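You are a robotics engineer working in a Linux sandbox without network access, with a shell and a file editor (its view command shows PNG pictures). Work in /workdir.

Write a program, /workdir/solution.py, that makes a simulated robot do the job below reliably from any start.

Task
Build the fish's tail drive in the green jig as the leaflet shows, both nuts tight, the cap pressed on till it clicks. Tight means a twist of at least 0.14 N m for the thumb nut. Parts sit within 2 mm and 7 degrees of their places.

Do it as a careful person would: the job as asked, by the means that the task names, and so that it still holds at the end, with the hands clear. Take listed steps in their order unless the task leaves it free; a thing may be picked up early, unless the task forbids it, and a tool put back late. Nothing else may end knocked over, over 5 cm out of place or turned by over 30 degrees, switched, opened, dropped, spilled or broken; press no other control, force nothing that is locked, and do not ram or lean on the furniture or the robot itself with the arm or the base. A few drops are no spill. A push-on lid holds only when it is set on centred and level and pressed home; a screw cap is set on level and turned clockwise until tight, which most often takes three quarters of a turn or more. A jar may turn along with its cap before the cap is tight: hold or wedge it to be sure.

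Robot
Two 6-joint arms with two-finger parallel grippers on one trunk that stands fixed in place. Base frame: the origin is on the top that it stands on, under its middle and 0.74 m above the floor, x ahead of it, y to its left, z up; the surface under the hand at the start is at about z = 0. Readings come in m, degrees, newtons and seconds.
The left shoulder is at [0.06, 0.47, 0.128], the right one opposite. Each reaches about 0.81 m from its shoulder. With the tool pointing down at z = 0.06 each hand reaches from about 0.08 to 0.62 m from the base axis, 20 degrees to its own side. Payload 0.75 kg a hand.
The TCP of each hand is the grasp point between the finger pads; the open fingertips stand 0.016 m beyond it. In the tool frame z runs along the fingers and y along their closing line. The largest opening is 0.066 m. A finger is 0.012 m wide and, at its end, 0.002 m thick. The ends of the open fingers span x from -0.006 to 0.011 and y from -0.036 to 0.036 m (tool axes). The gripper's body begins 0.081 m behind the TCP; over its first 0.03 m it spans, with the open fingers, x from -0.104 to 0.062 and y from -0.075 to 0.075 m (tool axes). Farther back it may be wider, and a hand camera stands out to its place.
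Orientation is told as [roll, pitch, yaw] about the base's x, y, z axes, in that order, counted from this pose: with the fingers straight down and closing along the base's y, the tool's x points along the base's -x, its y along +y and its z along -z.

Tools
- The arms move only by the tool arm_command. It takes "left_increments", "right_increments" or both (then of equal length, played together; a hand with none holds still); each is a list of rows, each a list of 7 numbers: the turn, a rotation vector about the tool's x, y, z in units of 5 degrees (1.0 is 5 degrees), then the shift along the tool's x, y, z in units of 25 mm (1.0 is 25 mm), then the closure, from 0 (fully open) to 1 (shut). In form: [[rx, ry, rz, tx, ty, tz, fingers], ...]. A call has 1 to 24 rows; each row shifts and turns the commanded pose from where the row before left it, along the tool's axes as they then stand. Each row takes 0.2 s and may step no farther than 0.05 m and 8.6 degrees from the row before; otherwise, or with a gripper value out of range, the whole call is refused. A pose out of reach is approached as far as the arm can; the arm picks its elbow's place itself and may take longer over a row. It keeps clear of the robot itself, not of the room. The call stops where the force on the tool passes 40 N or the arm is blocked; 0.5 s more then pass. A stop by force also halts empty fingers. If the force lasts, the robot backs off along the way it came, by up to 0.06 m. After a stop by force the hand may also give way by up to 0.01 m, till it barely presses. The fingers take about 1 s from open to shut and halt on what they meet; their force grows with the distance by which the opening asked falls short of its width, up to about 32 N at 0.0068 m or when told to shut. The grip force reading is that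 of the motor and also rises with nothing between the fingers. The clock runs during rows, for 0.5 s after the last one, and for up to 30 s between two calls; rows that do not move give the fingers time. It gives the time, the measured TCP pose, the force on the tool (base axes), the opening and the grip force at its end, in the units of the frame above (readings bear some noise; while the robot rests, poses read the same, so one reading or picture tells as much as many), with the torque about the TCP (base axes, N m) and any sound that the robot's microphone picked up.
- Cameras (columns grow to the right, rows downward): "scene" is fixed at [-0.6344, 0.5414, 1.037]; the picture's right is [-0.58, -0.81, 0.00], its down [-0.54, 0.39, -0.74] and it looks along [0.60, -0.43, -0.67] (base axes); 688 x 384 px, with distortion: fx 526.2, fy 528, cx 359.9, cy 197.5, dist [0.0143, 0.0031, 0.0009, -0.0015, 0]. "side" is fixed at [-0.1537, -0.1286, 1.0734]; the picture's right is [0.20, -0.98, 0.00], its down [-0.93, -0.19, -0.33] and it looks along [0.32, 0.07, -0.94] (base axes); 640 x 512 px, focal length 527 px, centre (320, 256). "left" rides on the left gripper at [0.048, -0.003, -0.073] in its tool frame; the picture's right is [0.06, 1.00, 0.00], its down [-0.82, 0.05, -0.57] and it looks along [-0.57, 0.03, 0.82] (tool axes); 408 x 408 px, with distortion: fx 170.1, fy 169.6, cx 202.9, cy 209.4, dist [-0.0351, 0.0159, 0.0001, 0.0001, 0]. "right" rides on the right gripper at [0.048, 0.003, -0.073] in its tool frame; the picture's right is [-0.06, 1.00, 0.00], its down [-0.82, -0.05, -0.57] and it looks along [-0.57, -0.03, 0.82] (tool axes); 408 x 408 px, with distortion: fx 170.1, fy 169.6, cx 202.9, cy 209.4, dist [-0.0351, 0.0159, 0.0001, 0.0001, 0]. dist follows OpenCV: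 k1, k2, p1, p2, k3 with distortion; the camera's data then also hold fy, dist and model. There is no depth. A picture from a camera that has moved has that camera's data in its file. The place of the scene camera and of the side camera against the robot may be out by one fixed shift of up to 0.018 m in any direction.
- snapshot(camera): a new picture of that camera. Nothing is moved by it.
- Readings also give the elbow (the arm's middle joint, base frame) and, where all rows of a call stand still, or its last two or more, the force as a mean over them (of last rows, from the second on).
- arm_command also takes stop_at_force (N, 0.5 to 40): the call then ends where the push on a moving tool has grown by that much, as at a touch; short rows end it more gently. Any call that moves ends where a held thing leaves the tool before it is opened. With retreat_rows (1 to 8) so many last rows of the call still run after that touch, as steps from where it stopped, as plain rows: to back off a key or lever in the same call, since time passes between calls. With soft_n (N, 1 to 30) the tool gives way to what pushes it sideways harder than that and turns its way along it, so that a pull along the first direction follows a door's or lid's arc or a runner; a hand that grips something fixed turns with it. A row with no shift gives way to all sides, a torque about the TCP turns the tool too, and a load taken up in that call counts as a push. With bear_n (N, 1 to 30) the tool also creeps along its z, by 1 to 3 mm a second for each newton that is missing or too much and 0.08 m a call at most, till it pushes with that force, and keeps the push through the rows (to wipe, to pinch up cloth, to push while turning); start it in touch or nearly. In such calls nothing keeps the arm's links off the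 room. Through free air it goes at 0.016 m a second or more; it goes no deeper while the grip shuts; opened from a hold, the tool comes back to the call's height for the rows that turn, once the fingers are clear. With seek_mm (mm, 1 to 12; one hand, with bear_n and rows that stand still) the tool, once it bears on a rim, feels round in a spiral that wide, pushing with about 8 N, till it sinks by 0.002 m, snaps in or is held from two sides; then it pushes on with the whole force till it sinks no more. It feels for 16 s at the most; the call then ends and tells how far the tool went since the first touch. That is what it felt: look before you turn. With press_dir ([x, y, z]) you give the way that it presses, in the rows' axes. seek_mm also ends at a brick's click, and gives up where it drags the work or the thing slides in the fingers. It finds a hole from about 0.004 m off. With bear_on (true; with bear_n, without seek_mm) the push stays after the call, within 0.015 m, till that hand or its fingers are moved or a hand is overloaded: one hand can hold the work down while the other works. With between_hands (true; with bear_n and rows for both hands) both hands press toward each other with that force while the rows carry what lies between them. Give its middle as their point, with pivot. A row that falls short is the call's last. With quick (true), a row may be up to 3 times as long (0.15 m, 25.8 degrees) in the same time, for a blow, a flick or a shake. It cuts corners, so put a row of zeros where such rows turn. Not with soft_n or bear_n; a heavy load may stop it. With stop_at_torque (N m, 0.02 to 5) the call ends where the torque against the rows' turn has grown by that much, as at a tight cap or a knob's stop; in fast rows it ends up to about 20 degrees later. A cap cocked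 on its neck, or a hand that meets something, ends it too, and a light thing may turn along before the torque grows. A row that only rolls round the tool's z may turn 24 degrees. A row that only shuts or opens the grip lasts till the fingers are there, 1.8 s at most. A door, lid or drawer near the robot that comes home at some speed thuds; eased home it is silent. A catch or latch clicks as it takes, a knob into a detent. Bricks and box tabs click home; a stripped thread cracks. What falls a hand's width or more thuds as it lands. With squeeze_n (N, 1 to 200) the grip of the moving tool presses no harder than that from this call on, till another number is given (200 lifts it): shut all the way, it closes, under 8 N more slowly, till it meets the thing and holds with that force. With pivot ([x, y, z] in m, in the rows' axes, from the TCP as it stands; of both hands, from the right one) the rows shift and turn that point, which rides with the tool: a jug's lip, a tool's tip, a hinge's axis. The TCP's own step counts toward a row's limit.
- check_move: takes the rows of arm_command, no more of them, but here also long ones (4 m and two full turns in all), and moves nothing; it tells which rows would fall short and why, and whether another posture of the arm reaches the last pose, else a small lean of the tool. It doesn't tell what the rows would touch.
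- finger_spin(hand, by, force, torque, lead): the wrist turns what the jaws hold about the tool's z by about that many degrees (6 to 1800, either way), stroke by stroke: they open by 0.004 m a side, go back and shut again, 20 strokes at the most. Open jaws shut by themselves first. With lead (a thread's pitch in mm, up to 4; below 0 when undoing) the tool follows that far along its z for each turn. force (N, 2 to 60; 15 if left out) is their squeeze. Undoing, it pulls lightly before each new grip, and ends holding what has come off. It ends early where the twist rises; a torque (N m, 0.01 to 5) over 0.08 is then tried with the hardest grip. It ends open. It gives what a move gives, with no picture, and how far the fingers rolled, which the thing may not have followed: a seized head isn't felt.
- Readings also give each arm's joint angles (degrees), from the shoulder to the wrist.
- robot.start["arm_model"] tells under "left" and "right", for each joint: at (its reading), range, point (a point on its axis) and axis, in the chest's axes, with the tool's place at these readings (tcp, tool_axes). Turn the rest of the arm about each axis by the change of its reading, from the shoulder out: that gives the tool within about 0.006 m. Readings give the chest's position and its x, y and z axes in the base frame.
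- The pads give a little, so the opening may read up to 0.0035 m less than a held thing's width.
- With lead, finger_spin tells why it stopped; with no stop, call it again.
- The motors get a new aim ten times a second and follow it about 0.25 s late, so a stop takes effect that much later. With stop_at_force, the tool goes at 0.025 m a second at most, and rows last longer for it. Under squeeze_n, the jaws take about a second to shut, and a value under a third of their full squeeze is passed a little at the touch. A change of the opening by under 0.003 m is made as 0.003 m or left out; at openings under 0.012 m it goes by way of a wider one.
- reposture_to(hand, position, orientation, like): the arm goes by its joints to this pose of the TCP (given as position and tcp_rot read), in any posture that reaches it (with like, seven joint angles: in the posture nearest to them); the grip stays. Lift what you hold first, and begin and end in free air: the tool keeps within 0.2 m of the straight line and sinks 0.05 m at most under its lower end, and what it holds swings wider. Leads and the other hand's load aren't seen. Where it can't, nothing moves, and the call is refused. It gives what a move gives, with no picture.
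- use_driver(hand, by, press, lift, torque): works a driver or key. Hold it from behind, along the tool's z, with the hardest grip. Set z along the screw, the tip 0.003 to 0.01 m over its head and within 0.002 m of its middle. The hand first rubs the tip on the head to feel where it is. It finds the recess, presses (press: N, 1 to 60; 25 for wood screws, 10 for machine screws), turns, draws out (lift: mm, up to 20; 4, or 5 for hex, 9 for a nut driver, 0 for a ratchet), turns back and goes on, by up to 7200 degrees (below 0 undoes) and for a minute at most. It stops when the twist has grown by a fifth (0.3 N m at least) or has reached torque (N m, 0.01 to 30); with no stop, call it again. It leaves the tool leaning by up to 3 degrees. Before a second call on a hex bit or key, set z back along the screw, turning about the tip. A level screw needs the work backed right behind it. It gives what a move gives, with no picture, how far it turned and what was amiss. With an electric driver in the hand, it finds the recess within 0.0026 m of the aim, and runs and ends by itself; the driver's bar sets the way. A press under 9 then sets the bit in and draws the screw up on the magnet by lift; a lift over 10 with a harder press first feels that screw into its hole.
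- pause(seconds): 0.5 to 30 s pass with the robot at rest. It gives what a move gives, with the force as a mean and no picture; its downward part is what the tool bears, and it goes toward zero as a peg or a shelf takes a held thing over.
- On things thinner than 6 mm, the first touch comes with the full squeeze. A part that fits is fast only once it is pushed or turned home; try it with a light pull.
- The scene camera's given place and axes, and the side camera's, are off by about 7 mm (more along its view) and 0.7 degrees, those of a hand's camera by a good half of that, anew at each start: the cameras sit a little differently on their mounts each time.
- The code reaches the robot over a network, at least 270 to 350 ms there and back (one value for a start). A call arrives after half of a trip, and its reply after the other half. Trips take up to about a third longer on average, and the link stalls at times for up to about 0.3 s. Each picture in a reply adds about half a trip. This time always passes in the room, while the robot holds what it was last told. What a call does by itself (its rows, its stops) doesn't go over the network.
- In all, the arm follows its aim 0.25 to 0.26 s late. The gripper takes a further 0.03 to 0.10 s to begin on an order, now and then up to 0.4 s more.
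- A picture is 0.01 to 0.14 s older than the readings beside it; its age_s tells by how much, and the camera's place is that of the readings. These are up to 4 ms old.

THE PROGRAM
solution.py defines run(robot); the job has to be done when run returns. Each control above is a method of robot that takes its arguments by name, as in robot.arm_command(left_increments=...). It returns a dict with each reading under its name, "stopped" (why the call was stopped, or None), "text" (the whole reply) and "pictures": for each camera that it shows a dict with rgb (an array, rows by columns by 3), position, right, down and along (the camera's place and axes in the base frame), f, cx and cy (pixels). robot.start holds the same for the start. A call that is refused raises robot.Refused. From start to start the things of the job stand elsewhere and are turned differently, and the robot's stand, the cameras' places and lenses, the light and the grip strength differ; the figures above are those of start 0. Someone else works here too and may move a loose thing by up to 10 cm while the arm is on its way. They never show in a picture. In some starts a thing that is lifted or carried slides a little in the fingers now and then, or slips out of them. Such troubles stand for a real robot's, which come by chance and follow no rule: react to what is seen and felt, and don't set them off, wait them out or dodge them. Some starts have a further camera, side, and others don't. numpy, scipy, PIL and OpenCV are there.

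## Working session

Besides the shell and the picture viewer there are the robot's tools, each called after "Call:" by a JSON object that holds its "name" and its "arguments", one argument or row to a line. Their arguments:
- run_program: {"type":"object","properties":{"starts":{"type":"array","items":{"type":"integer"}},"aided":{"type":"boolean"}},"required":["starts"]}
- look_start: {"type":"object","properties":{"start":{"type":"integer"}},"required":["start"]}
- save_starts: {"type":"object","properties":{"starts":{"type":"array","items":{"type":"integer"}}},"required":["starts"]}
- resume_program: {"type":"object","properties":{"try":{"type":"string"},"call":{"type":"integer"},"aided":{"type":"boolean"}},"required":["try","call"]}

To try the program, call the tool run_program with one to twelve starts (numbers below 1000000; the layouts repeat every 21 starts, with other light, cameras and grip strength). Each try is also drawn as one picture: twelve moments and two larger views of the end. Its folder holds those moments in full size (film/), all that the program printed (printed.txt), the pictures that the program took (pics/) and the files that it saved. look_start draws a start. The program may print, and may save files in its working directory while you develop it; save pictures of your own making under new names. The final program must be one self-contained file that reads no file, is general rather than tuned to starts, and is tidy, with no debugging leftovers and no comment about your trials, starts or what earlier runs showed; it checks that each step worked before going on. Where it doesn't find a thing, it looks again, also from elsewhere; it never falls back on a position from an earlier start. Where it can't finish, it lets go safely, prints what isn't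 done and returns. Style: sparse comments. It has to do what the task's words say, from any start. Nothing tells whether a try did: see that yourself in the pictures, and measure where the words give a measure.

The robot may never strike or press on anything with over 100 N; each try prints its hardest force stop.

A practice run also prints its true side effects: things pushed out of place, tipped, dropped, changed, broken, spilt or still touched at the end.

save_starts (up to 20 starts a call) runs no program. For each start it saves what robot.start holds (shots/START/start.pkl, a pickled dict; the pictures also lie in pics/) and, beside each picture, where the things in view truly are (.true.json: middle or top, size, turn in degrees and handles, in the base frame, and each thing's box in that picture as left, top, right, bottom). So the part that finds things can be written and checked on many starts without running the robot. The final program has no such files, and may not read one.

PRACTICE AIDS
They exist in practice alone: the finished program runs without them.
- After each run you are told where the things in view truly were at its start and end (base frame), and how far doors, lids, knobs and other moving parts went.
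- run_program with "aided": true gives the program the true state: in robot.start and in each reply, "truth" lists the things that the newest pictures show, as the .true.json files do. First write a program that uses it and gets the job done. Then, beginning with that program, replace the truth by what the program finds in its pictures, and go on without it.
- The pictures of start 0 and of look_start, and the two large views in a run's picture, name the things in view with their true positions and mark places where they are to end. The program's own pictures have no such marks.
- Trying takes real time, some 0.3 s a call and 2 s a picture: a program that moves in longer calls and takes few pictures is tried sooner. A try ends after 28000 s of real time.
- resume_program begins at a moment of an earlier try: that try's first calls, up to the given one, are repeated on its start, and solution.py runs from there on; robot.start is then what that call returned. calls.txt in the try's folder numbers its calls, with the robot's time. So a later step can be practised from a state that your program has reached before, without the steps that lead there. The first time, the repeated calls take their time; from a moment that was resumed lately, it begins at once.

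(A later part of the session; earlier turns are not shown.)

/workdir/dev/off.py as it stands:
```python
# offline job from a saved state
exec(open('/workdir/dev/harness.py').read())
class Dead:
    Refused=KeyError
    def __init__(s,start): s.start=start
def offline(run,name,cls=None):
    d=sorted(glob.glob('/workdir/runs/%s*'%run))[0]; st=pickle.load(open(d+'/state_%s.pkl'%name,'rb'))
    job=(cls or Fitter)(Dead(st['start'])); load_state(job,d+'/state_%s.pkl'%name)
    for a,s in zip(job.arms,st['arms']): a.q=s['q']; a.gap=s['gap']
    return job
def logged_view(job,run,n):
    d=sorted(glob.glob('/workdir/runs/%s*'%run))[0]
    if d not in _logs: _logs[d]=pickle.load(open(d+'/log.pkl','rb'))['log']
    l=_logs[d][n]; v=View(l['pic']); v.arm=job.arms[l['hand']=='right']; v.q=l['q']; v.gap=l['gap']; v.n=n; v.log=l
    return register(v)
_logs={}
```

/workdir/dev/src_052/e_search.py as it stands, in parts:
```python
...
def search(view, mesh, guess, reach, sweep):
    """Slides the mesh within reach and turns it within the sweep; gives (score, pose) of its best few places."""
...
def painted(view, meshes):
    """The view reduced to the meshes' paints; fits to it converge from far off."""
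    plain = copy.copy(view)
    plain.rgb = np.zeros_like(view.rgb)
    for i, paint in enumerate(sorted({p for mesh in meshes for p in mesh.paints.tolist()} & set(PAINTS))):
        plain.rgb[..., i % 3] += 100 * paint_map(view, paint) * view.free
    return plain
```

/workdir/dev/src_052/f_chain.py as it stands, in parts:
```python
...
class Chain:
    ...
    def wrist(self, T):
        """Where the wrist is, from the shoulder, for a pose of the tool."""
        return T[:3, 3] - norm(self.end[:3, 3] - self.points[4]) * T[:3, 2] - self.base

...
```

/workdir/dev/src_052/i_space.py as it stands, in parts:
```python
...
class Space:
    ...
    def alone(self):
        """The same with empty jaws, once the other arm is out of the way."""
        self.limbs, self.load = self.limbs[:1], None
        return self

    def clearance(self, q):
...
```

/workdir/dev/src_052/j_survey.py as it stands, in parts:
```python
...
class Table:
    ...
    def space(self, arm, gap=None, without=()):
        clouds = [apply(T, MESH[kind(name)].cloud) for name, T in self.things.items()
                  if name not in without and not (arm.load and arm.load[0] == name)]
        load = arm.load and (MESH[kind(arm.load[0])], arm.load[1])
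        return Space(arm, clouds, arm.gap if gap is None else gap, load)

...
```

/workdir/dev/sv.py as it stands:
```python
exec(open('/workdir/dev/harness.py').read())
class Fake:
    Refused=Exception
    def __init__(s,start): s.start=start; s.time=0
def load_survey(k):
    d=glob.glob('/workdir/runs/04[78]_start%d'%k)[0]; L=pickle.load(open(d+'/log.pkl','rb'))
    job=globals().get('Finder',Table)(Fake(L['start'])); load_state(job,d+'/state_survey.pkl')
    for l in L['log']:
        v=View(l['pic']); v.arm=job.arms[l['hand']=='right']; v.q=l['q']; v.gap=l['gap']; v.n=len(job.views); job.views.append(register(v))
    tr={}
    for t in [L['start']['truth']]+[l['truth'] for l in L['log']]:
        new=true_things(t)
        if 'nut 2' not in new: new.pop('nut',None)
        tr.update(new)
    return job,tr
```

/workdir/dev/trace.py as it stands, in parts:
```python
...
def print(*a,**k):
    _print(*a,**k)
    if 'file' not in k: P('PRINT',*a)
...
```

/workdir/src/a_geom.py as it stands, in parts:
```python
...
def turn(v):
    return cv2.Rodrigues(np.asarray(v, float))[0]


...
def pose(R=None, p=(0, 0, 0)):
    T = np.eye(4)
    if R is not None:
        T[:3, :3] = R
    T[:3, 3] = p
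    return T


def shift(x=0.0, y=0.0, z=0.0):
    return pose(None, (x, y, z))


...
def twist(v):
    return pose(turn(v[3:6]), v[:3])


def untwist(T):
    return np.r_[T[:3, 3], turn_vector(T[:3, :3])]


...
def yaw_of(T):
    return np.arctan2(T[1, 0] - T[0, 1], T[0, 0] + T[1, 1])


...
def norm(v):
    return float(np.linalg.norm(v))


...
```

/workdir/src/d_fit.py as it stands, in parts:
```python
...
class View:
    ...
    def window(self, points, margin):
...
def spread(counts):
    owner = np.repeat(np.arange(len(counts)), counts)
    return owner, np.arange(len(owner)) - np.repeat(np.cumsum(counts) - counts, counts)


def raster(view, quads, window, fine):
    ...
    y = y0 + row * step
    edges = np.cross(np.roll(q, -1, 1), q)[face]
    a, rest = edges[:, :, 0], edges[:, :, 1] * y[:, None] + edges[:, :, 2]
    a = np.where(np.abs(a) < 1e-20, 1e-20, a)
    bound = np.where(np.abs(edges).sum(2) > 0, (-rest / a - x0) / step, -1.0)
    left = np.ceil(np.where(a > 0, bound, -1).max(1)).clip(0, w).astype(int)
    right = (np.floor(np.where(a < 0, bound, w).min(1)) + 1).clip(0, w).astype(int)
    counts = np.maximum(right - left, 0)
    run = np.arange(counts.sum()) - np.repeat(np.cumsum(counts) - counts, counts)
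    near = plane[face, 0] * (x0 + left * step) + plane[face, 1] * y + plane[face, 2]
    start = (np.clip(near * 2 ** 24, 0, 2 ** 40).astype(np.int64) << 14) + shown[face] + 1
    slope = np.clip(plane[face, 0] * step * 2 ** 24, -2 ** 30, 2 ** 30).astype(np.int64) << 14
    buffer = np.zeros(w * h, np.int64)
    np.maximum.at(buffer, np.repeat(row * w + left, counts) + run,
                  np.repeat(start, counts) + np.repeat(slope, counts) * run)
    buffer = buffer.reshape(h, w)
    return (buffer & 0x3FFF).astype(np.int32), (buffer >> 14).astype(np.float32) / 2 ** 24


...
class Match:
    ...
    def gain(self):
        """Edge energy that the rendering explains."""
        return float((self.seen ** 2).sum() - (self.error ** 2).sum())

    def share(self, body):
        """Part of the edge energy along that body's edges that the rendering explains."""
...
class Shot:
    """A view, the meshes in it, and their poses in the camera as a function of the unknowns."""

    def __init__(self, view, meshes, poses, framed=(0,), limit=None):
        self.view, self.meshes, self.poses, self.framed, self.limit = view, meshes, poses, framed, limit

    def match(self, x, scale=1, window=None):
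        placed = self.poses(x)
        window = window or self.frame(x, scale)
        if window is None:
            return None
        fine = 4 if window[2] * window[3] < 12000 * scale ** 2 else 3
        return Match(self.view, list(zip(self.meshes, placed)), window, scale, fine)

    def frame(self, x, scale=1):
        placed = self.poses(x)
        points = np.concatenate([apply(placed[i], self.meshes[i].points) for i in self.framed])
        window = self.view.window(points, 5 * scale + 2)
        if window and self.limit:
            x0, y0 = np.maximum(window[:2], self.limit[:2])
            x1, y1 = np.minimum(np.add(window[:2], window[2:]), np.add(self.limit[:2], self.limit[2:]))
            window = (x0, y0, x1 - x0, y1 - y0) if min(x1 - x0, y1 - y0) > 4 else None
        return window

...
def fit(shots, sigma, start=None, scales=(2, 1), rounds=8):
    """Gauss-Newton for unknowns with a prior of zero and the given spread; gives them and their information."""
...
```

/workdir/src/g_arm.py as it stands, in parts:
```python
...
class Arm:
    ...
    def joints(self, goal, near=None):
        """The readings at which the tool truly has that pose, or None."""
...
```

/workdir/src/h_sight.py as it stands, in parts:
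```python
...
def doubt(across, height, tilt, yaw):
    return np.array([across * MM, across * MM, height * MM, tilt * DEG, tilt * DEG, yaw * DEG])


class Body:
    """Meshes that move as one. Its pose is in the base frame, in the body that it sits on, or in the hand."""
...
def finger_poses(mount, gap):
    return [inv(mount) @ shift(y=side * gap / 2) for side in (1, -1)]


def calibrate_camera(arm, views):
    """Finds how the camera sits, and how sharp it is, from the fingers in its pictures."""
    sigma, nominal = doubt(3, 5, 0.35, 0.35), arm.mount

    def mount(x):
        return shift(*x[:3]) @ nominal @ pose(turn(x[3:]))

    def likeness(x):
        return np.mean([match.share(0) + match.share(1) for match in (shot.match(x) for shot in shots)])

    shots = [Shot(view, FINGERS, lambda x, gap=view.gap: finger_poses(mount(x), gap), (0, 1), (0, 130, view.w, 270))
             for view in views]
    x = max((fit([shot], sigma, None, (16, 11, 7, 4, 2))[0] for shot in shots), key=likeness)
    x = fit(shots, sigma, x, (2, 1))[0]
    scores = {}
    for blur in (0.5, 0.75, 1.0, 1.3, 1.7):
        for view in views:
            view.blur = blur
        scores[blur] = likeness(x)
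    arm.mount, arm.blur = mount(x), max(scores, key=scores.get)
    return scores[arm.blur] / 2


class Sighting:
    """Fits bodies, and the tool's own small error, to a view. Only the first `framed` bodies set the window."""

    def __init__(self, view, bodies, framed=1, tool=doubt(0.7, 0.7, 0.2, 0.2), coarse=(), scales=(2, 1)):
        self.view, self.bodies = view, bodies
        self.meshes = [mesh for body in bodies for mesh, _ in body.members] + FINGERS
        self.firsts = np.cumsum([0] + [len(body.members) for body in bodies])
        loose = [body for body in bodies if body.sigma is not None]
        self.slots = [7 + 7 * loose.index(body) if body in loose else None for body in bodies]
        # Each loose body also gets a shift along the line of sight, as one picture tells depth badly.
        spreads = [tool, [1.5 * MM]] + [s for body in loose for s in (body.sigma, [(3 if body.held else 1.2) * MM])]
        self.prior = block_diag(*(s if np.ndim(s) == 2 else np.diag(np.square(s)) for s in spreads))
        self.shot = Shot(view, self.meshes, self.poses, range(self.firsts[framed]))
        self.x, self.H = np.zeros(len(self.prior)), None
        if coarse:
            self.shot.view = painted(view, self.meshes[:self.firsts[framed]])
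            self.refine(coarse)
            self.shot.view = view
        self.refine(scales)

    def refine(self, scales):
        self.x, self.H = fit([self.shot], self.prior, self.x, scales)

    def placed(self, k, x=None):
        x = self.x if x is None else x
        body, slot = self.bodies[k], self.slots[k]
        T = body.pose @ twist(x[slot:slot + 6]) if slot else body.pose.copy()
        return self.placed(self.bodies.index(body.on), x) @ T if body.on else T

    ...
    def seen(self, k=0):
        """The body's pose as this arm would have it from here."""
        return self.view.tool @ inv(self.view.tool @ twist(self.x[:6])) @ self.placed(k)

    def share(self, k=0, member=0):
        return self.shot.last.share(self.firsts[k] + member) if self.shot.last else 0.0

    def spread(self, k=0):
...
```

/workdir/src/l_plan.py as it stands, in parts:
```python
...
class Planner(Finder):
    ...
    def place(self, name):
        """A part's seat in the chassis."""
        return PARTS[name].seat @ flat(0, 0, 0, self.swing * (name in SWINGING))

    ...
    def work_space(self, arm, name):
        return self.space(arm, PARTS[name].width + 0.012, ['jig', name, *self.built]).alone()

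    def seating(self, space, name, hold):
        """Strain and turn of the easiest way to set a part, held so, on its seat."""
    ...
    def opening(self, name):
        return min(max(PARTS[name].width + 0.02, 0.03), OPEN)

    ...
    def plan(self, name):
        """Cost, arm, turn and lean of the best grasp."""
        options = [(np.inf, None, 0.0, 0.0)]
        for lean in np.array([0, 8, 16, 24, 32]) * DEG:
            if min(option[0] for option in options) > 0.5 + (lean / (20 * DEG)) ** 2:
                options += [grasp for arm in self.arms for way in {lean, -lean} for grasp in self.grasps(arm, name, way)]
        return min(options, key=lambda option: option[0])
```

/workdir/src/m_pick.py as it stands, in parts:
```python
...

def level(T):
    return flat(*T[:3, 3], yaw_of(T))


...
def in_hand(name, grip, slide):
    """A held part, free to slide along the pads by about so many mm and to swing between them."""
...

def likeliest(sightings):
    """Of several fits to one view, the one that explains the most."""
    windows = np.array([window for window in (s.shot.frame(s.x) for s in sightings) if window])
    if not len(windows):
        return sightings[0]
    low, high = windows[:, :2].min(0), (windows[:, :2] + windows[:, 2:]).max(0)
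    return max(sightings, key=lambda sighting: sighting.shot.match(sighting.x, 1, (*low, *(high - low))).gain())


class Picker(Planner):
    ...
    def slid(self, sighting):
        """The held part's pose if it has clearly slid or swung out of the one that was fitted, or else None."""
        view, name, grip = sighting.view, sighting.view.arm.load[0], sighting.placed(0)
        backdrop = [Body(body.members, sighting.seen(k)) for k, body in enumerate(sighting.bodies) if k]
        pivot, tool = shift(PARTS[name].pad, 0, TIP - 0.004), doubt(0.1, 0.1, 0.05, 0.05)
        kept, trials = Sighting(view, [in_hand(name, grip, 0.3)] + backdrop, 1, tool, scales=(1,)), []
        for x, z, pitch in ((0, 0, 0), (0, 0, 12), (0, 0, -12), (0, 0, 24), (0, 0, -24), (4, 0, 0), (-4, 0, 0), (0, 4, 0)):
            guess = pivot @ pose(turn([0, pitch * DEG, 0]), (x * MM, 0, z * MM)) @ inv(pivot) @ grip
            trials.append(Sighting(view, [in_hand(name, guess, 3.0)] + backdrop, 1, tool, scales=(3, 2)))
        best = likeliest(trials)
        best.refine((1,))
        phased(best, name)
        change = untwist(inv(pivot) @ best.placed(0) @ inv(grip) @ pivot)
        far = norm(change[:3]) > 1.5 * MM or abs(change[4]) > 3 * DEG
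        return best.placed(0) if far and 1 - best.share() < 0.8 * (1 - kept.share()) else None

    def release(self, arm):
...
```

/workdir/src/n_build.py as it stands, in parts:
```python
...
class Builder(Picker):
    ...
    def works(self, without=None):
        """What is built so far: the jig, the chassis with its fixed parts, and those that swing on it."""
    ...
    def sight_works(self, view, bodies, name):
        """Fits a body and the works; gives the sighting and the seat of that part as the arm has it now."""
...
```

```bash
cd /workdir; export OMP_NUM_THREADS=1 OPENBLAS_NUM_THREADS=1; cat dev/t13.py; cat dev/t_plan.py; cat > dev/u1.py <<'E'
exec(open('/workdir/dev/off.py').read())
for run,st,names in (('055_start184','bridge',['nut 1','nut 2']),('055_start185','tight2',['arm'])):
    job=offline(run,st)
    print({k:(T[:2,3]*1e3).round().tolist()+[round(yaw_of(T)/DEG)] for k,T in job.things.items() if k not in job.built})
    for n in names:
        t=time.time(); r=job.plan(n); print(n,r[0],r[1] and r[1].hand,r[2]/DEG,r[3]/DEG,'%.1fs'%(time.time()-t))
        arm=job.arms[1]; part=PARTS[n]; sp=job.space(arm,job.opening(n),[n]).alone(); there=job.work_space(arm,n)
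        for lean in range(-40,41,8):
            row=[]
            for yaw in np.arange(0,359,180 if part.flats else 30):
                hold=part.hold(yaw*DEG,lean*DEG); T=job.things[n]@hold; w=arm.chain.wrist(T); q=arm.joints(T)
                if q is None or norm(w[:2])<.14: row.append('     -     '); continue
                h=arm.joints(shift(z=.05)@T,q)
                row.append('%3.0f/%2.0f/%4.0f'%(norm(w[:2])*1e3,min(99,1e3*min(sp.clearance(q),sp.clearance(h) if h is not None else 0)),q[5]/DEG)+('*' if job.seating(there,n,hold)[0]==np.inf else ''))
            print(lean,' '.join(row))
E
python dev/u1.py
```

```text
exec(open('/workdir/dev/sv.py').read().replace("'Finder'","'Fitter'"))
for k in range(105,126):
    d=glob.glob('/workdir/runs/04[78]_start%d'%k)[0]; L=pickle.load(open(d+'/log.pkl','rb'))
    job=Fitter(Fake(L['start'])); load_state(job,d+'/state_survey.pkl'); job.built={}; job.spoilt=[]
    job.things=pickle.load(open('/workdir/v/things_%d.pkl'%k,'rb'))
    for a in job.arms: a.chain.span=Chain(job.rig.robot.start['arm_model'][a.hand],[0,0,.128]).span; a.q=a.joints(pointing_down(a.chain.base+[.2,0,.13],0))
    for n in ('chassis','crown','motor','middle','sector','bridge','nut 1','nut 2'): job.things[n]=job.seat(n); job.built[n]=PARTS[n].seat
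    out=[]
    for n in ('nut 1','nut 2'):
        for a in job.arms: lo,hi=job.wrist_range(a,n); out.append('%s%s %3.0f'%(n[-1],a.hand[0],(hi-lo)/DEG))
    f=job.things.get('fin',np.eye(4))
    print(k%21,'jig',(job.things['jig'][:2,3]*1e3).round(),'%.0f'%(yaw_of(job.things['chassis'])/DEG),'|'.join(out),'fin',(f[:2,3]*1e3).round(),'%.0f'%(yaw_of(f)/DEG),'leaflet',(job.things['leaflet'][:2,3]*1e3).round(),flush=True)
exec(open('/workdir/dev/sv.py').read().replace("'Finder'","'Planner'"))
for k in map(int,sys.argv[1:]):
    job,tr=load_survey(k); out=[]; t=time.time(); job.built={}; job.spoilt=[]
    job.things=pickle.load(open('/workdir/v/things_%d.pkl'%k,'rb'))
    for n in ('chassis','bridge'): job.things[n]=tr[n]
    for a in job.arms: a.chain.span=Chain(job.rig.robot.start['arm_model'][a.hand],[0,0,.128]).span
    for n in PARTS:
        for a in job.arms: a.q=a.joints(pointing_down(a.chain.base+[.2,0,.13],0))
        if n=='nut 1':
            c=job.plan('nut 1')[0]+job.plan('nut 2')[0]; job.things['nut 1'],job.things['nut 2']=job.things['nut 2'],job.things['nut 1']
            if job.plan('nut 1')[0]+job.plan('nut 2')[0]>c: job.things['nut 1'],job.things['nut 2']=job.things['nut 2'],job.things['nut 1']
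        c,a,y,l=job.plan(n); out.append('%s %.1f%s%s'%(n[:3],c,a.hand[0].upper() if a else '!!!','%+.0f'%(l/DEG) if l else ''))
        job.things[n]=job.seat(n); job.built[n]=PARTS[n].seat
    print(k,k%21,'jig',job.things['jig'][:2,3],'|'.join(out),'%.0fs'%(time.time()-t),flush=True)
{'post': [0.0, 0.0, 0], 'foot left': [60.0, 470.0, 0], 'foot right': [60.0, -470.0, 0], 'jig': [161.0, -52.0, 90], 'leaflet': [494.0, 44.0, 93], 'fin': [206.0, -300.0, 90], 'stand': [206.0, -300.0, 90], 'rest': [74.0, -268.0, -89], 'arm': [257.0, -82.0, -74], 'cap': [133.0, -230.0, 0], 'nut 1': [119.0, -363.0, 0], 'nut 2': [356.0, -172.0, 0]}
nut 1 inf None 0.0 0.0 0.3s
-40      -           -           -           -           -      183/ 0/-159 225/ 0/-165 251/ 0/-173      -           -      228/ 0/ 164 187/ 0/ 157
-32      -           -           -           -           -      166/-8/-152 204/ 0/-161 228/ 0/-171      -      229/ 2/ 169 206/ 0/ 160 169/ 0/ 150
-24      -           -           -           -           -      149/-3/-141 182/ 0/-155 203/ 0/-168      -      204/ 0/ 167 184/ 0/ 154 152/ 0/ 140
-16      -           -           -           -           -           -      160/ 0/-147 176/ 0/-164      -      177/ 0/ 163 161/ 0/ 146      -     
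-8      -           -           -           -           -           -           -      149/ 0/-159      -      149/ 0/ 158 140/ 0/ 135      -     
0      -           -           -           -           -           -           -           -           -           -           -           -     
8      -      149/ 0/  21 152/ 0/  -0 149/ 1/ -22 140/ 0/ -44      -           -           -           -           -           -           -     
16 160/ 0/  33 176/ 0/  16 182/ 0/  -0 177/ 2/ -17 161/ 2/ -33      -           -           -           -           -           -           -     
24 182/ 0/  25 203/ 0/  12 210/ 0/  -1 204/ 2/ -13 184/ 1/ -26 152/ 0/ -40      -           -           -           -           -      149/-3/  39
32 204/ 0/  19 228/ 0/   9 237/ 0/  -1 229/ 2/ -11 206/ 0/ -20 169/ 0/ -30      -           -           -           -           -      166/-8/  28
40 225/ 0/  15 251/ 0/   7 261/-11/  -1 253/ 2/  -9 228/ 0/ -16 187/ 0/ -22      -           -           -           -           -      183/ 0/  21
nut 2 0.4736179310119899 right 330.0 0.0 0.2s
-40 337/-14/ 112      -           -      336/23/-114 406/ 1/-123 475/ 0/-135 527/-27/-150 555/-28/-170 555/ 0/ 168 527/ 0/ 148 475/29/ 133 407/ 7/ 121
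-32 349/ 2/  94 311/10/  59 311/33/ -60 348/22/ -97 405/ 1/-115 463/ 0/-131 507/-26/-149 531/-17/-170 531/ 0/ 168 507/ 0/ 147 463/27/ 129 406/19/ 113
-24 363/32/  77 336/30/  33 336/33/ -35 363/19/ -79 406/ 2/-106 450/ 0/-127 486/ 0/-148 505/ 0/-170 505/ 0/ 168 486/ 3/ 146 451/24/ 125 406/32/ 104
-16 380/28/  63 363/25/  23 363/27/ -24 380/13/ -65 408/ 2/ -95 439/ 0/-121 464/ 0/-145 478/ 0/-169 478/ 0/ 167 464/ 6/ 143 439/19/ 119 409/30/  94
-8 399/ 8/  52 391/ 6/  17 391/22/ -19 399/12/ -54 413/ 2/ -85 429/ 9/-114 442/ 6/-142 449/ 9/-168 449/ 2/ 166 442/ 9/ 139 429/13/ 112 413/25/  83
0 420/ 0/  44 420/ 0/  14 420/15/ -16 420/10/ -46 420/ 8/ -76 420/20/-106 420/19/-136 420/19/-166 420/16/ 164 420/10/ 134 420/ 8/ 104 420/20/  74
8 442/ 0/  39 449/ 0/  12 449/ 0/ -14 442/ 9/ -40 429/13/ -68 413/28/ -96 399/17/-128 391/24/-163 391/24/ 161 399/12/ 126 413/ 2/  95 429/ 9/  66
16 464/ 0/  35 478/ 0/  11 478/ 0/ -13 464/ 6/ -37 439/19/ -61 409/33/ -86 380/ 3/-117 363/ 6/-157 363/29/ 156 380/13/ 115 408/ 2/  84 439/ 0/  59
24 486/ 0/  32 505/ 0/  10 505/ 0/ -12 486/ 3/ -34 451/25/ -55 406/33/ -76 363/ 0/-103 336/ 0/-147 336/30/ 145 363/19/ 101 406/ 2/  74 450/ 0/  53
32 507/-26/  31 531/-17/  10 531/ 0/ -12 507/ 0/ -33 463/25/ -51 406/33/ -67 349/ 0/ -85 311/ 0/-121 311/31/ 119 348/23/  83 405/ 2/  65 463/ 0/  49
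40 527/-28/  30 555/-28/  10 555/ 0/ -12 527/ 0/ -32 475/ 9/ -47 407/16/ -59 337/-14/ -68      -           -      336/24/  65 406/ 2/  57 475/ 0/  45
{'post': [0.0, 0.0, 0], 'foot left': [60.0, 470.0, 0], 'foot right': [60.0, -470.0, 0], 'jig': [159.0, -48.0, 91], 'leaflet': [470.0, -92.0, 87], 'fin': [278.0, -372.0, 108], 'stand': [278.0, -372.0, 108], 'rest': [20.0, -170.0, -65], 'arm': [185.0, -338.0, 81], 'cap': [226.0, -145.0, 0]}
arm inf None 0.0 0.0 0.1s
-40      -      304/ 0/ 171
-32      -      281/ 0/ 169
-24      -      256/ 0/ 167
-16      -      230/ 0/ 163
-8 161/ 0/ -42 204/ 0/ 157
0 185/ 0/ -30 179/ 0/ 148
8 210/ 0/ -22 156/ 3/ 135
16 236/ 0/ -16      -     
24 262/ 0/ -13      -     
32 286/ 0/ -10      -     
40 309/ 0/  -8      -     
```

```bash
cd /workdir; for r in runs/05*; do grep -H -B3 -A2 "SLID" $r/trace.txt | cut -c6-220; done | sed 's/_start/ /; s/.trace.txt//' | head -70
```

```text
052 150-[256]    offset [0.62 4.41] xy [ 0.32 -0.26] F [-1.6 -7.9  2.7]
052 150-[257]    BACK OFF
052 150-[259]  works bridge pic 74 shares [0.62 0.84 0.36 0.86] tool [ 0.62  1.14  0.28  0.77  0.03 -0.05] first [ 0.07  0.21  0.2   0.02 -2.28  0.   -0.15] off [-1.   -0.57 28.34 -0.03 -2.24  0.2 ]
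052 150:[259]    SLID 0.62 -> 0.71 [-1.85 -0.07 -0.03  0.11  0.91 -0.06]
052 150-[259]  works bridge pic 74 shares [0.71 0.83 0.4  0.86] tool [ 0.62  1.17  0.32  0.8   0.02 -0.04] first [-0.02  0.03  0.06  0.11 -0.12  0.03 -0.25] off [-2.8  -0.6  28.55  0.23 -3.26  0.29]
052 150-[260]    offset [ 0.84 19.11] xy [ 0.59 -0.39] F [ 0.  -1.9 -2.9]
052 151-[248]    wide 0.72 -> 0.75 [-0.26  0.24  2.12  0.07 -1.64  0.27]
052 151-[249]    offset [ 0.59 16.51] xy [-0.11 -0.35] F [-0.2 -2.9 -4.2]
052 151-[251]  works bridge pic 71 shares [0.71 0.77 0.56 0.79] tool [ 0.63  0.47  0.06  0.31 -0.15 -0.03] first [-0.08  0.14  0.37 -0.11 -0.8   0.07 -1.42] off [-0.73  0.37 14.7  -0.64 -0.88  0.  ]
052 151:[251]    SLID 0.70 -> 0.77 [-0.38  0.46  4.05 -0.18 -3.02  0.44]
052 151-[251]  works bridge pic 71 shares [0.76 0.76 0.68 0.8 ] tool [ 0.53  0.53  0.11  0.35 -0.11 -0.06] first [ 0.09 -0.05 -0.01 -0.09  0.19 -0.03 -0.16] off [-2.3  -0.36 10.69 -0.88  2.25 -0.45]
052 151-[251]    offset [ 2.54 13.47] xy [-0.28  2.34] F [-1.5 -3.2 -1.9]
052 152-[69]    wide 0.29 -> 0.40 [-6.83 -0.08  0.07  0.06 -0.98  0.18]
052 152-[69]  held chassis pic 26 share 0.28 change [-0.34 -0.05  0.07  0.95  0.14 -0.37] gap 51.4 TRUTH [251.  68.] yaw -77.0 tilt 0.0 z [22. 70.]
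052 152-[73]  works chassis pic 27 shares [0.31 0.73] tool [ 0.52 -0.16 -0.02 -0.22 -0.12 -0.11] first [-1.84  0.06  0.62  0.15  0.38  0.    0.71] off [-0.93 -0.15 15.78 -0.19  0.32  0.32]
052 152:[73]    SLID 0.31 -> 0.63 [-8.22 -0.14  0.97 -0.96  0.55  0.16]
052 152-[73]  works chassis pic 27 shares [0.63 0.77] tool [ 1.4  -0.23 -0.21 -0.3  -0.22 -0.08] first [-0.1   0.   -0.1  -0.04 -0.02 -0.01  0.72] off [-8.39 -0.13 15.89 -1.27 -0.16  0.28]
052 152-[74]    offset [1.02 8.11] xy [-0.44  0.89] F [-0.4  3.3 -1.3]
055 168-[78]    offset [ 1.6 10. ] xy [ 0.5 -1.4] F [ 0.7 -4.7  0.6]
055 168-[80]    offset [0.4 9.7] xy [-0.1 -0.3] F [ 1.4 -3.8 -1.1]
055 168-[82]  works chassis pic 27 shares [0.47 0.7 ] tool [ 0.2 -0.3  0.3 -0.4  0.2 -0.1] first [-0.4 -0.3 -0.7 -0.1 -0.4  0.3  2.7] off [-0.9 -0.3  6.3  0.2 -0.1  0.3]
055 168:[82]    SLID 27 [-1.1  0.3  2.2  0.2 -1.4  0.3]
055 168-[82]  works chassis pic 27 shares [0.61 0.77] tool [ 0.4  0.3  0.3  0.5  0.1 -0.1] first [ 0.  -0.  -0.  -0.   0.  -0.   1.8] off [ 0.4  0.2  4.1 -0.9 -1.6  0. ]
055 168-[82]    offset [0.4 6.2] xy [ 0.2 -0.3] F [-0.9  2.6  1.7]
055 180-[428]  held nut 2 pic 76 share 0.91 change [ 0.3 -0.2  0.1 -1.1 -1.  -0.4 -0.7] gap 19.9 TRUTH [320. 220.] yaw -17 tilt 0 z [25. 41.]
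055 180-[431]   OFFER [0. 0.]
055 180-[432]  works nut 2 pic 77 shares [0.34 0.71 0.84 0.64] tool [ 0.4 -0.1  0.6 -0.1 -0.1 -0.2] first [ 0.2 -0.5  0.4  0.2  0.1 -0.4  2.7] off [  -0.5    0.5   15.1   -0.1   -0.1 -135.1]
055 180:[432]    SLID 77 [3.  0.3 4.7 0.1 1.8 0.4]
055 180-[432]  works nut 2 pic 77 shares [0.82 0.71 0.85 0.73] tool [ 0.3 -0.2  0.6 -0.1 -0.  -0.2] first [ 0.1 -0.  -0.2 -0.1 -0.   0.4  4.5] off [   2.7    0.6   10.3    2.    -0.8 -135. ]
055 180-[433]    offset [0.4 7.6] xy [-0.3 -0.3] F [ 1.  -6.   0.3]grep: runs/053_start149/trace.txt: No such file or directory
grep: runs/053_start151/trace.txt: No such file or directory
grep: runs/054_start152/trace.txt: No such file or directory
```

```bash
cd /workdir; rm -rf dev/src_055; cp -r src dev/src_055; python - <<'E'
import re
def sub(f,a,b,n=1):
    s=open('src/'+f).read(); assert s.count(a)==n,(f,a,s.count(a)); open('src/'+f,'w').write(s.replace(a,b))
sub('d_fit.py','''    run = np.arange(counts.sum()) - np.repeat(np.cumsum(counts) - counts, counts)
''','')
sub('d_fit.py','''    np.maximum.at(buffer, np.repeat(row * w + left, counts) + run,
                  np.repeat(start, counts) + np.repeat(slope, counts) * run)
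''','''    for some in np.array_split(np.arange(len(counts)), counts.sum() // 100000 + 1):
        span, run = spread(counts[some])
        np.maximum.at(buffer, (row[some] * w + left[some])[span] + run, start[some][span] + slope[some][span] * run)
''')
sub('m_pick.py','''def likeliest(sightings):''','''def likeliest(sightings, scale=1):''')
sub('m_pick.py','''    return max(sightings, key=lambda sighting: sighting.shot.match(sighting.x, 1, (*low, *(high - low))).gain())''',
'''    return max(sightings, key=lambda sighting: sighting.shot.match(sighting.x, scale, (*low, *(high - low))).gain())''')
sub('m_pick.py','''        kept, trials = Sighting(view, [in_hand(name, grip, 0.3)] + backdrop, 1, tool, scales=(1,)), []
''','''        scale, trials = 2 if PARTS[name].ends > 0.03 else 1, []
''')
sub('m_pick.py','''1, tool, scales=(3, 2)))
        best = likeliest(trials)
        best.refine((1,))
''','''1, tool, scales=(2 * scale + 1, scale + 1)))
        best = likeliest(trials, scale)
        best.refine(range(scale, 0, -1))
''')
sub('m_pick.py','''        far = norm(change[:3]) > 1.5 * MM or abs(change[4]) > 3 * DEG
        return best.placed(0) if far and 1 - best.share() < 0.8 * (1 - kept.share()) else None
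''','''        if norm(change[:3]) < 1.5 * MM and abs(change[4]) < 3 * DEG:
            return None
        kept = Sighting(view, [in_hand(name, grip, 0.3)] + backdrop, 1, tool, scales=(1,))
        return best.placed(0) if 1 - best.share() < 0.8 * (1 - kept.share()) else None
''')
E
cat > dev/u2.py <<'E'
exec(open('/workdir/dev/off.py').read())
import resource
def go(run,st,n,name,pre=None):
    job=offline(run,st); v=logged_view(job,run,n); arm=v.arm; arm.load=v.log['load']; arm.q=v.q; arm.gap=v.gap
    for d in ([0,0,0,0,0,0],[5,0,0,0,0,0],[-7,0,3,0,0,0],[3,0,-4,0,8,0],[0,0,0,0,-15,0]):
        g=shift(PAD,0,TIP-.004)@twist(np.array(d)/U)@shift(-PAD,0,.004-TIP)@v.log['load'][1]
        t=time.process_time(); s,seat=job.sight_works(v,[in_hand(name,g,.6)]+job.works(),name); t1=time.process_time()
        r=job.slid(s); T=s.placed(0) if r is None else r
        print(name,d,'slid' if r is not None else '    ',np.round(untwist(shift(-PAD,0,.004-TIP)@T@inv(v.log['load'][1])@shift(PAD,0,TIP-.004))*U,1),'%.1fs %.1fs'%(t1-t,time.process_time()-t1),'mem %.0f'%(resource.getrusage(0).ru_maxrss/1e3),flush=True)
go('055_start177','stock',21,'chassis')
go('055_start177','sector',56,'bridge')
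E
export OMP_NUM_THREADS=1 OPENBLAS_NUM_THREADS=1; python dev/u2.py
```

```text
chassis [0, 0, 0, 0, 0, 0]      [ 0.  -0.   0.1 -0.1  0.1 -0.1] 1.2s 2.2s mem 230
chassis [5, 0, 0, 0, 0, 0] slid [ 0.2 -0.  -0.2 -0.1  0.1 -0.1] 1.2s 2.4s mem 245
chassis [-7, 0, 3, 0, 0, 0]      [-7.5  0.2  2.5 -0.5  2.3 -0.2] 1.3s 2.8s mem 280
chassis [3, 0, -4, 0, 8, 0] slid [-0.1 -0.   0.5 -0.2  0.1 -0.1] 1.5s 2.6s mem 329
chassis [0, 0, 0, 0, -15, 0] slid [ 0.9 -0.1 -1.4 -0.1  0.1 -0.1] 1.4s 2.8s mem 376
bridge [0, 0, 0, 0, 0, 0]      [-0.1  0.  -0.1 -0.1  0.4 -0. ] 0.8s 2.0s mem 398
bridge [5, 0, 0, 0, 0, 0] slid [-0.1  0.  -0.1  0.   0.3 -0. ] 0.6s 1.8s mem 429
bridge [-7, 0, 3, 0, 0, 0]      [-6.4  0.   3.6 -0.   1.9 -0.1] 0.6s 2.2s mem 459
bridge [3, 0, -4, 0, 8, 0] slid [ 0.5 -0.  -1.5 -0.   0.3 -0. ] 0.8s 1.9s mem 470
bridge [0, 0, 0, 0, -15, 0] slid [-0.2  0.   0.  -0.1  0.3 -0. ] 0.8s 2.2s mem 470
```

```bash
cd /workdir; grep -n "\.shot\b\|Shot(" src/*.py dev/trace.py dev/harness.py dev/ov.py | cut -c1-170; python - <<'E'
import re
def sub(f,a,b,n=1):
    s=open('src/'+f).read(); assert s.count(a)==n,(f,a,s.count(a)); open('src/'+f,'w').write(s.replace(a,b))
sub('d_fit.py','''    """A view, the meshes in it, and their poses in the camera as a function of the unknowns."""

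    def __init__(self, view, meshes, poses, framed=(0,), limit=None):
        self.view, self.meshes, self.poses, self.framed, self.limit = view, meshes, poses, framed, limit
''','''    """A view and the meshes in it, of which the first few set the window."""

    def __init__(self, view, meshes, framed, limit=None):
        self.view, self.meshes, self.framed, self.limit, self.last = view, meshes, framed, limit, None

    def poses(self, x):
        """The meshes' poses in the camera for these values of the unknowns."""
        raise NotImplementedError
''')
sub('d_fit.py','for i in self.framed])','for i in range(self.framed)])')
sub('h_sight.py','''def calibrate_camera(arm, views):
    """Finds how the camera sits, and how sharp it is, from the fingers in its pictures."""
    sigma, nominal = doubt(3, 5, 0.35, 0.35), arm.mount

    def mount(x):
        return shift(*x[:3]) @ nominal @ pose(turn(x[3:]))

    def likeness(x):
        return np.mean([match.share(0) + match.share(1) for match in (shot.match(x) for shot in shots)])

    shots = [Shot(view, FINGERS, lambda x, gap=view.gap: finger_poses(mount(x), gap), (0, 1), (0, 130, view.w, 270))
             for view in views]
''','''class FingerShot(Shot):
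    """The fingers, as seen by a camera that sits a little off its given place."""

    def __init__(self, view):
        super().__init__(view, FINGERS, 2, (0, 130, view.w, 270))

    def mount(self, x):
        return shift(*x[:3]) @ self.view.arm.mount @ pose(turn(x[3:]))

    def poses(self, x):
        return finger_poses(self.mount(x), self.view.gap)


def calibrate_camera(arm, views):
    """Finds how the camera sits, and how sharp it is, from the fingers in its pictures."""
    def likeness(x):
        return np.mean([match.share(0) + match.share(1) for match in (shot.match(x) for shot in shots)])

    shots, sigma = [FingerShot(view) for view in views], doubt(3, 5, 0.35, 0.35)
''')
sub('h_sight.py','arm.mount, arm.blur = mount(x), max(scores, key=scores.get)\n    return scores[arm.blur] / 2\n','arm.mount, arm.blur = shots[0].mount(x), max(scores, key=scores.get)\n')
sub('h_sight.py','class Sighting:','class Sighting(Shot):')
sub('h_sight.py','''        self.view, self.bodies = view, bodies
        self.meshes = [mesh for body in bodies for mesh, _ in body.members] + FINGERS
        self.firsts = np.cumsum([0] + [len(body.members) for body in bodies])
''','''        self.bodies, self.firsts = bodies, np.cumsum([0] + [len(body.members) for body in bodies])
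        super().__init__(view, [mesh for body in bodies for mesh, _ in body.members] + FINGERS, self.firsts[framed])
''')
sub('h_sight.py','''        self.shot = Shot(view, self.meshes, self.poses, range(self.firsts[framed]))
''','')
sub('h_sight.py','''            self.shot.view = painted(view, self.meshes[:self.firsts[framed]])
            self.refine(coarse)
            self.shot.view = view
''','''            self.view = painted(view, self.meshes[:self.framed])
            self.refine(coarse)
            self.view = view
''')
sub('h_sight.py','fit([self.shot],','fit([self],')
sub('h_sight.py','''    def share(self, k=0, member=0):
        return self.shot.last.share(self.firsts[k] + member) if self.shot.last else 0.0
''','''    def share(self, k=0):
        return self.last.share(self.firsts[k]) if self.last else 0.0
''')
s=open('src/m_pick.py').read().replace('.shot.','.'); open('src/m_pick.py','w').write(s)
sub('m_pick.py','''        for x, z, pitch in ((0, 0, 0), (0, 0, 12), (0, 0, -12), (0, 0, 24), (0, 0, -24), (4, 0, 0), (-4, 0, 0), (0, 4, 0)):
''','''        for x, z, pitch in SLIDES:
''')
sub('m_pick.py','''def level(T):''','''# First guesses of how a part has slid in the fingers: across them and out of them (mm), and swung (degrees).
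SLIDES = [(0, 0, 0), (0, 0, 12), (0, 0, -12), (0, 0, 24), (0, 0, -24), (0, 5, 0), (0, -4, 0),
          (4, 2, 0), (-4, 2, 0), (9, 1, 0), (-9, 1, 0)]


def level(T):''')
E
grep -n "\.spread(" src/*.py; export OMP_NUM_THREADS=1 OPENBLAS_NUM_THREADS=1; python dev/u2.py
```

```text
src/h_sight.py:50:    shots = [Shot(view, FINGERS, lambda x, gap=view.gap: finger_poses(mount(x), gap), (0, 1), (0, 130, view.w, 270))
src/h_sight.py:75:        self.shot = Shot(view, self.meshes, self.poses, range(self.firsts[framed]))
src/h_sight.py:78:            self.shot.view = painted(view, self.meshes[:self.firsts[framed]])
src/h_sight.py:80:            self.shot.view = view
src/h_sight.py:84:        self.x, self.H = fit([self.shot], self.prior, self.x, scales)
src/h_sight.py:107:        return self.shot.last.share(self.firsts[k] + member) if self.shot.last else 0.0
src/m_pick.py:29:        window = sighting.shot.frame(sighting.x)
src/m_pick.py:32:                             key=lambda x: sighting.shot.match(x, 1, window).gain())
src/m_pick.py:39:    windows = np.array([window for window in (s.shot.frame(s.x) for s in sightings) if window])
src/m_pick.py:43:    return max(sightings, key=lambda sighting: sighting.shot.match(sighting.x, scale, (*low, *(high - low))).gain())
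chassis [0, 0, 0, 0, 0, 0]      [ 0.  -0.   0.1 -0.1  0.1 -0.1] 1.2s 2.6s mem 243
chassis [5, 0, 0, 0, 0, 0] slid [-0.1 -0.   0.4 -0.1  0.1 -0.1] 1.2s 2.9s mem 243
chassis [-7, 0, 3, 0, 0, 0]      [-7.5  0.2  2.5 -0.5  2.3 -0.2] 1.2s 3.1s mem 243
chassis [3, 0, -4, 0, 8, 0] slid [-0.5  0.   1.1 -0.2  0.1 -0.1] 1.4s 3.1s mem 243
chassis [0, 0, 0, 0, -15, 0] slid [-0.  -0.   0.2 -0.1  0.1 -0.1] 1.2s 3.0s mem 243
bridge [0, 0, 0, 0, 0, 0]      [-0.1  0.  -0.1 -0.1  0.4 -0. ] 0.7s 2.2s mem 243
bridge [5, 0, 0, 0, 0, 0] slid [-1.2  0.1  2.  -0.   0.3 -0. ] 0.6s 2.5s mem 243
bridge [-7, 0, 3, 0, 0, 0]      [-6.4  0.   3.6 -0.   1.9 -0.1] 0.6s 2.5s mem 243
bridge [3, 0, -4, 0, 8, 0] slid [ 0.2 -0.  -0.7 -0.1  0.4 -0. ] 0.8s 2.5s mem 243
bridge [0, 0, 0, 0, -15, 0] slid [-0.2  0.   0.  -0.1  0.3 -0. ] 0.8s 2.4s mem 243
```

```bash
cd /workdir; python - <<'E'
import glob,re,collections,numpy as np
R=collections.defaultdict(list)
for f in sorted(glob.glob('runs/055*/trace.txt')):
    cur=None
    for l in open(f):
        m=re.search(r' held (\w+).*change \[(.*?)\]',l)
        if m: cur=[m.group(2).split()[-1]]; R[m.group(1)].append(cur)
        m=re.search(r' works (\w+).*first \[(.*?)\]',l)
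        if m and cur is not None and len(cur)<2: cur.append(m.group(2).split()[-1])
for k,v in R.items(): print(k.ljust(8),' '.join('/'.join(c) for c in v))
E
cat >> dev/u2.py <<'E'
E
cat > dev/u3.py <<'E'
exec(open('/workdir/dev/off.py').read())
def go(run,st,n,name,d):
    job=offline(run,st); v=logged_view(job,run,n); arm=v.arm; arm.load=v.log['load']; arm.q=v.q; arm.gap=v.gap
    g=shift(PAD,0,TIP-.004)@twist(np.array(d)/U)@shift(-PAD,0,.004-TIP)@v.log['load'][1]
    s,seat=job.sight_works(v,[in_hand(name,g,.6)]+job.works(),name); print(s.share())
    backdrop=[Body(b.members,s.seen(k)) for k,b in enumerate(s.bodies) if k]; pivot=shift(PAD,0,TIP-.004); tool=doubt(.1,.1,.05,.05); tr=[]
    for x,z,p in SLIDES:
        guess=pivot@pose(turn([0,p*DEG,0]),(x*MM,0,z*MM))@inv(pivot)@s.placed(0)
        t=Sighting(v,[in_hand(name,guess,3.)]+backdrop,1,tool,scales=(5,3)); tr.append(t)
        print((x,z,p),np.round(untwist(inv(pivot)@t.placed(0)@inv(v.log['load'][1])@pivot)*U,1),'%.1f'%(t.x[13]*1e3),'%.2f'%t.share(),'%.0f'%(t.match(t.x,2,(0,0,408,408)).gain()/1e3))
go('055_start177','stock',21,'chassis',[-7,0,3,0,0,0])
go('055_start177','sector',56,'bridge',[-7,0,3,0,0,0])
E
export OMP_NUM_THREADS=1 OPENBLAS_NUM_THREADS=1; python dev/u3.py
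```

```text
chassis  0./3.8 -1.1/-1.1 -0.3/-0.2 -0.2/1.4 0.5/0.5 0.2/0.1 0.2/0.1 0.4/0.3
crown    1./0.8 -0.4/-0.4 -0.8/-0.7 -0./0.5 1.2/-0.5 -0.9/-1.2 1./0.7
motor    0.3/-0.3 -0.6/-0.8 0.5/0.4 -0.1/-0.8 -0.3/-0.1 -1.3/-0.8 0.5/-0.4
middle   1.6/3.2 0.9/1. 1.5/2. 1.9/1.8 1.1/3.3 0.7/0.6 1.5/2.8
sector   -0.8/-1.5 -0.5/-1.3 0.1/-0.4 0.4/0.5 0.5/-0.4 0.4/-0.1 1.6/1.6
bridge   0.4/1.1 1.8/1.8 0./-0.5 0.9/0.8 0.3/-0.1 1./1. 0.5/0.5
nut      1.3/1.4 0.5/-0.7 0.5/0.7 0.5/-0.7 -0.3/-1. 0.1/-0.6 1.9/3.4 2.2/0.5 1.1/0.5 -0.7/2.7 0.1/0.2 0.6/-0.1
arm      1.3/-0.1 -1.2/-1. 0.2/0.3 -0.5/0.1 2.8/1.6
cap      2.2/0.4 1.9/0.7 1.7/-0.2 3.1/2.6 2.2/1.9
fin      3.6/5.6 1.2/0.5 -0.7/-0.9 0.6/2.6 1.4/1.8
0.22001254558563232
(0, 0, 0) [-6.8  0.3  2.2 -0.5  1.6  0. ] 0.1 0.46 855
(0, 0, 12) [-6.8  0.4  3.3 -0.3  7.6  0.2] 1.4 0.30 734
(0, 0, -12) [-6.8  0.4  1.  -0.7 -5.6  0.2] 0.7 0.26 729
(0, 0, 24) [-5.1  0.3  8.8 -0.6 19.8  0.2] 3.7 0.23 679
(0, 0, -24) [ -8.3   0.3  -0.4  -0.6 -21.4  -0.2] 1.8 0.18 666
(0, 5, 0) [-4.4  0.5  5.7 -1.1 -1.   0. ] -2.7 0.48 895
(0, -4, 0) [-6.3  0.2  1.  -0.3  1.9 -0.1] 1.3 0.46 846
(4, 2, 0) [-2.4  0.3  3.4 -0.8 -0.7 -0.1] -1.1 0.57 949
(-4, 2, 0) [-11.1   0.3   3.1  -0.5   3.   -0. ] -0.8 0.41 823
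(9, 1, 0) [ 1.2  0.1  2.1 -0.5 -0.5 -0.1] -2.1 0.61 971
(-9, 1, 0) [-15.7   0.3   3.5  -0.6   4.3  -0.3] -1.0 0.40 798
0.495469331741333
(0, 0, 0) [-5.1  0.1  3.1 -0.   1.7 -0.1] -1.7 0.67 1772
(0, 0, 12) [-5.   0.1  3.3 -0.1  1.7 -0.1] -1.8 0.66 1766
(0, 0, -12) [-9.7  0.1  1.6 -0.  -1.3  0.1] 1.7 0.29 1652
(0, 0, 24) [-0.6  0.   9.7 -0.  17.9 -0.2] 0.1 0.30 1563
(0, 0, -24) [ -8.9   0.1   1.9   0.  -19.6  -0.3] 2.5 0.22 1564
(0, 5, 0) [-6.3  0.1  4.8 -0.1  1.4 -0.1] -3.5 0.67 1774
(0, -4, 0) [-4.5  0.   1.4 -0.   1.4 -0.1] -0.3 0.68 1767
(4, 2, 0) [-1.8  0.   3.1 -0.1  0.4 -0. ] -3.0 0.66 1811
(-4, 2, 0) [-11.5   0.    3.8  -0.    3.1  -0.2] -0.6 0.63 1731
(9, 1, 0) [-0.7  0.   1.  -0.   0.3 -0. ] -0.7 0.67 1812
(-9, 1, 0) [-15.    0.    4.6  -0.    5.1  -0.2] -1.0 0.61 1707
```

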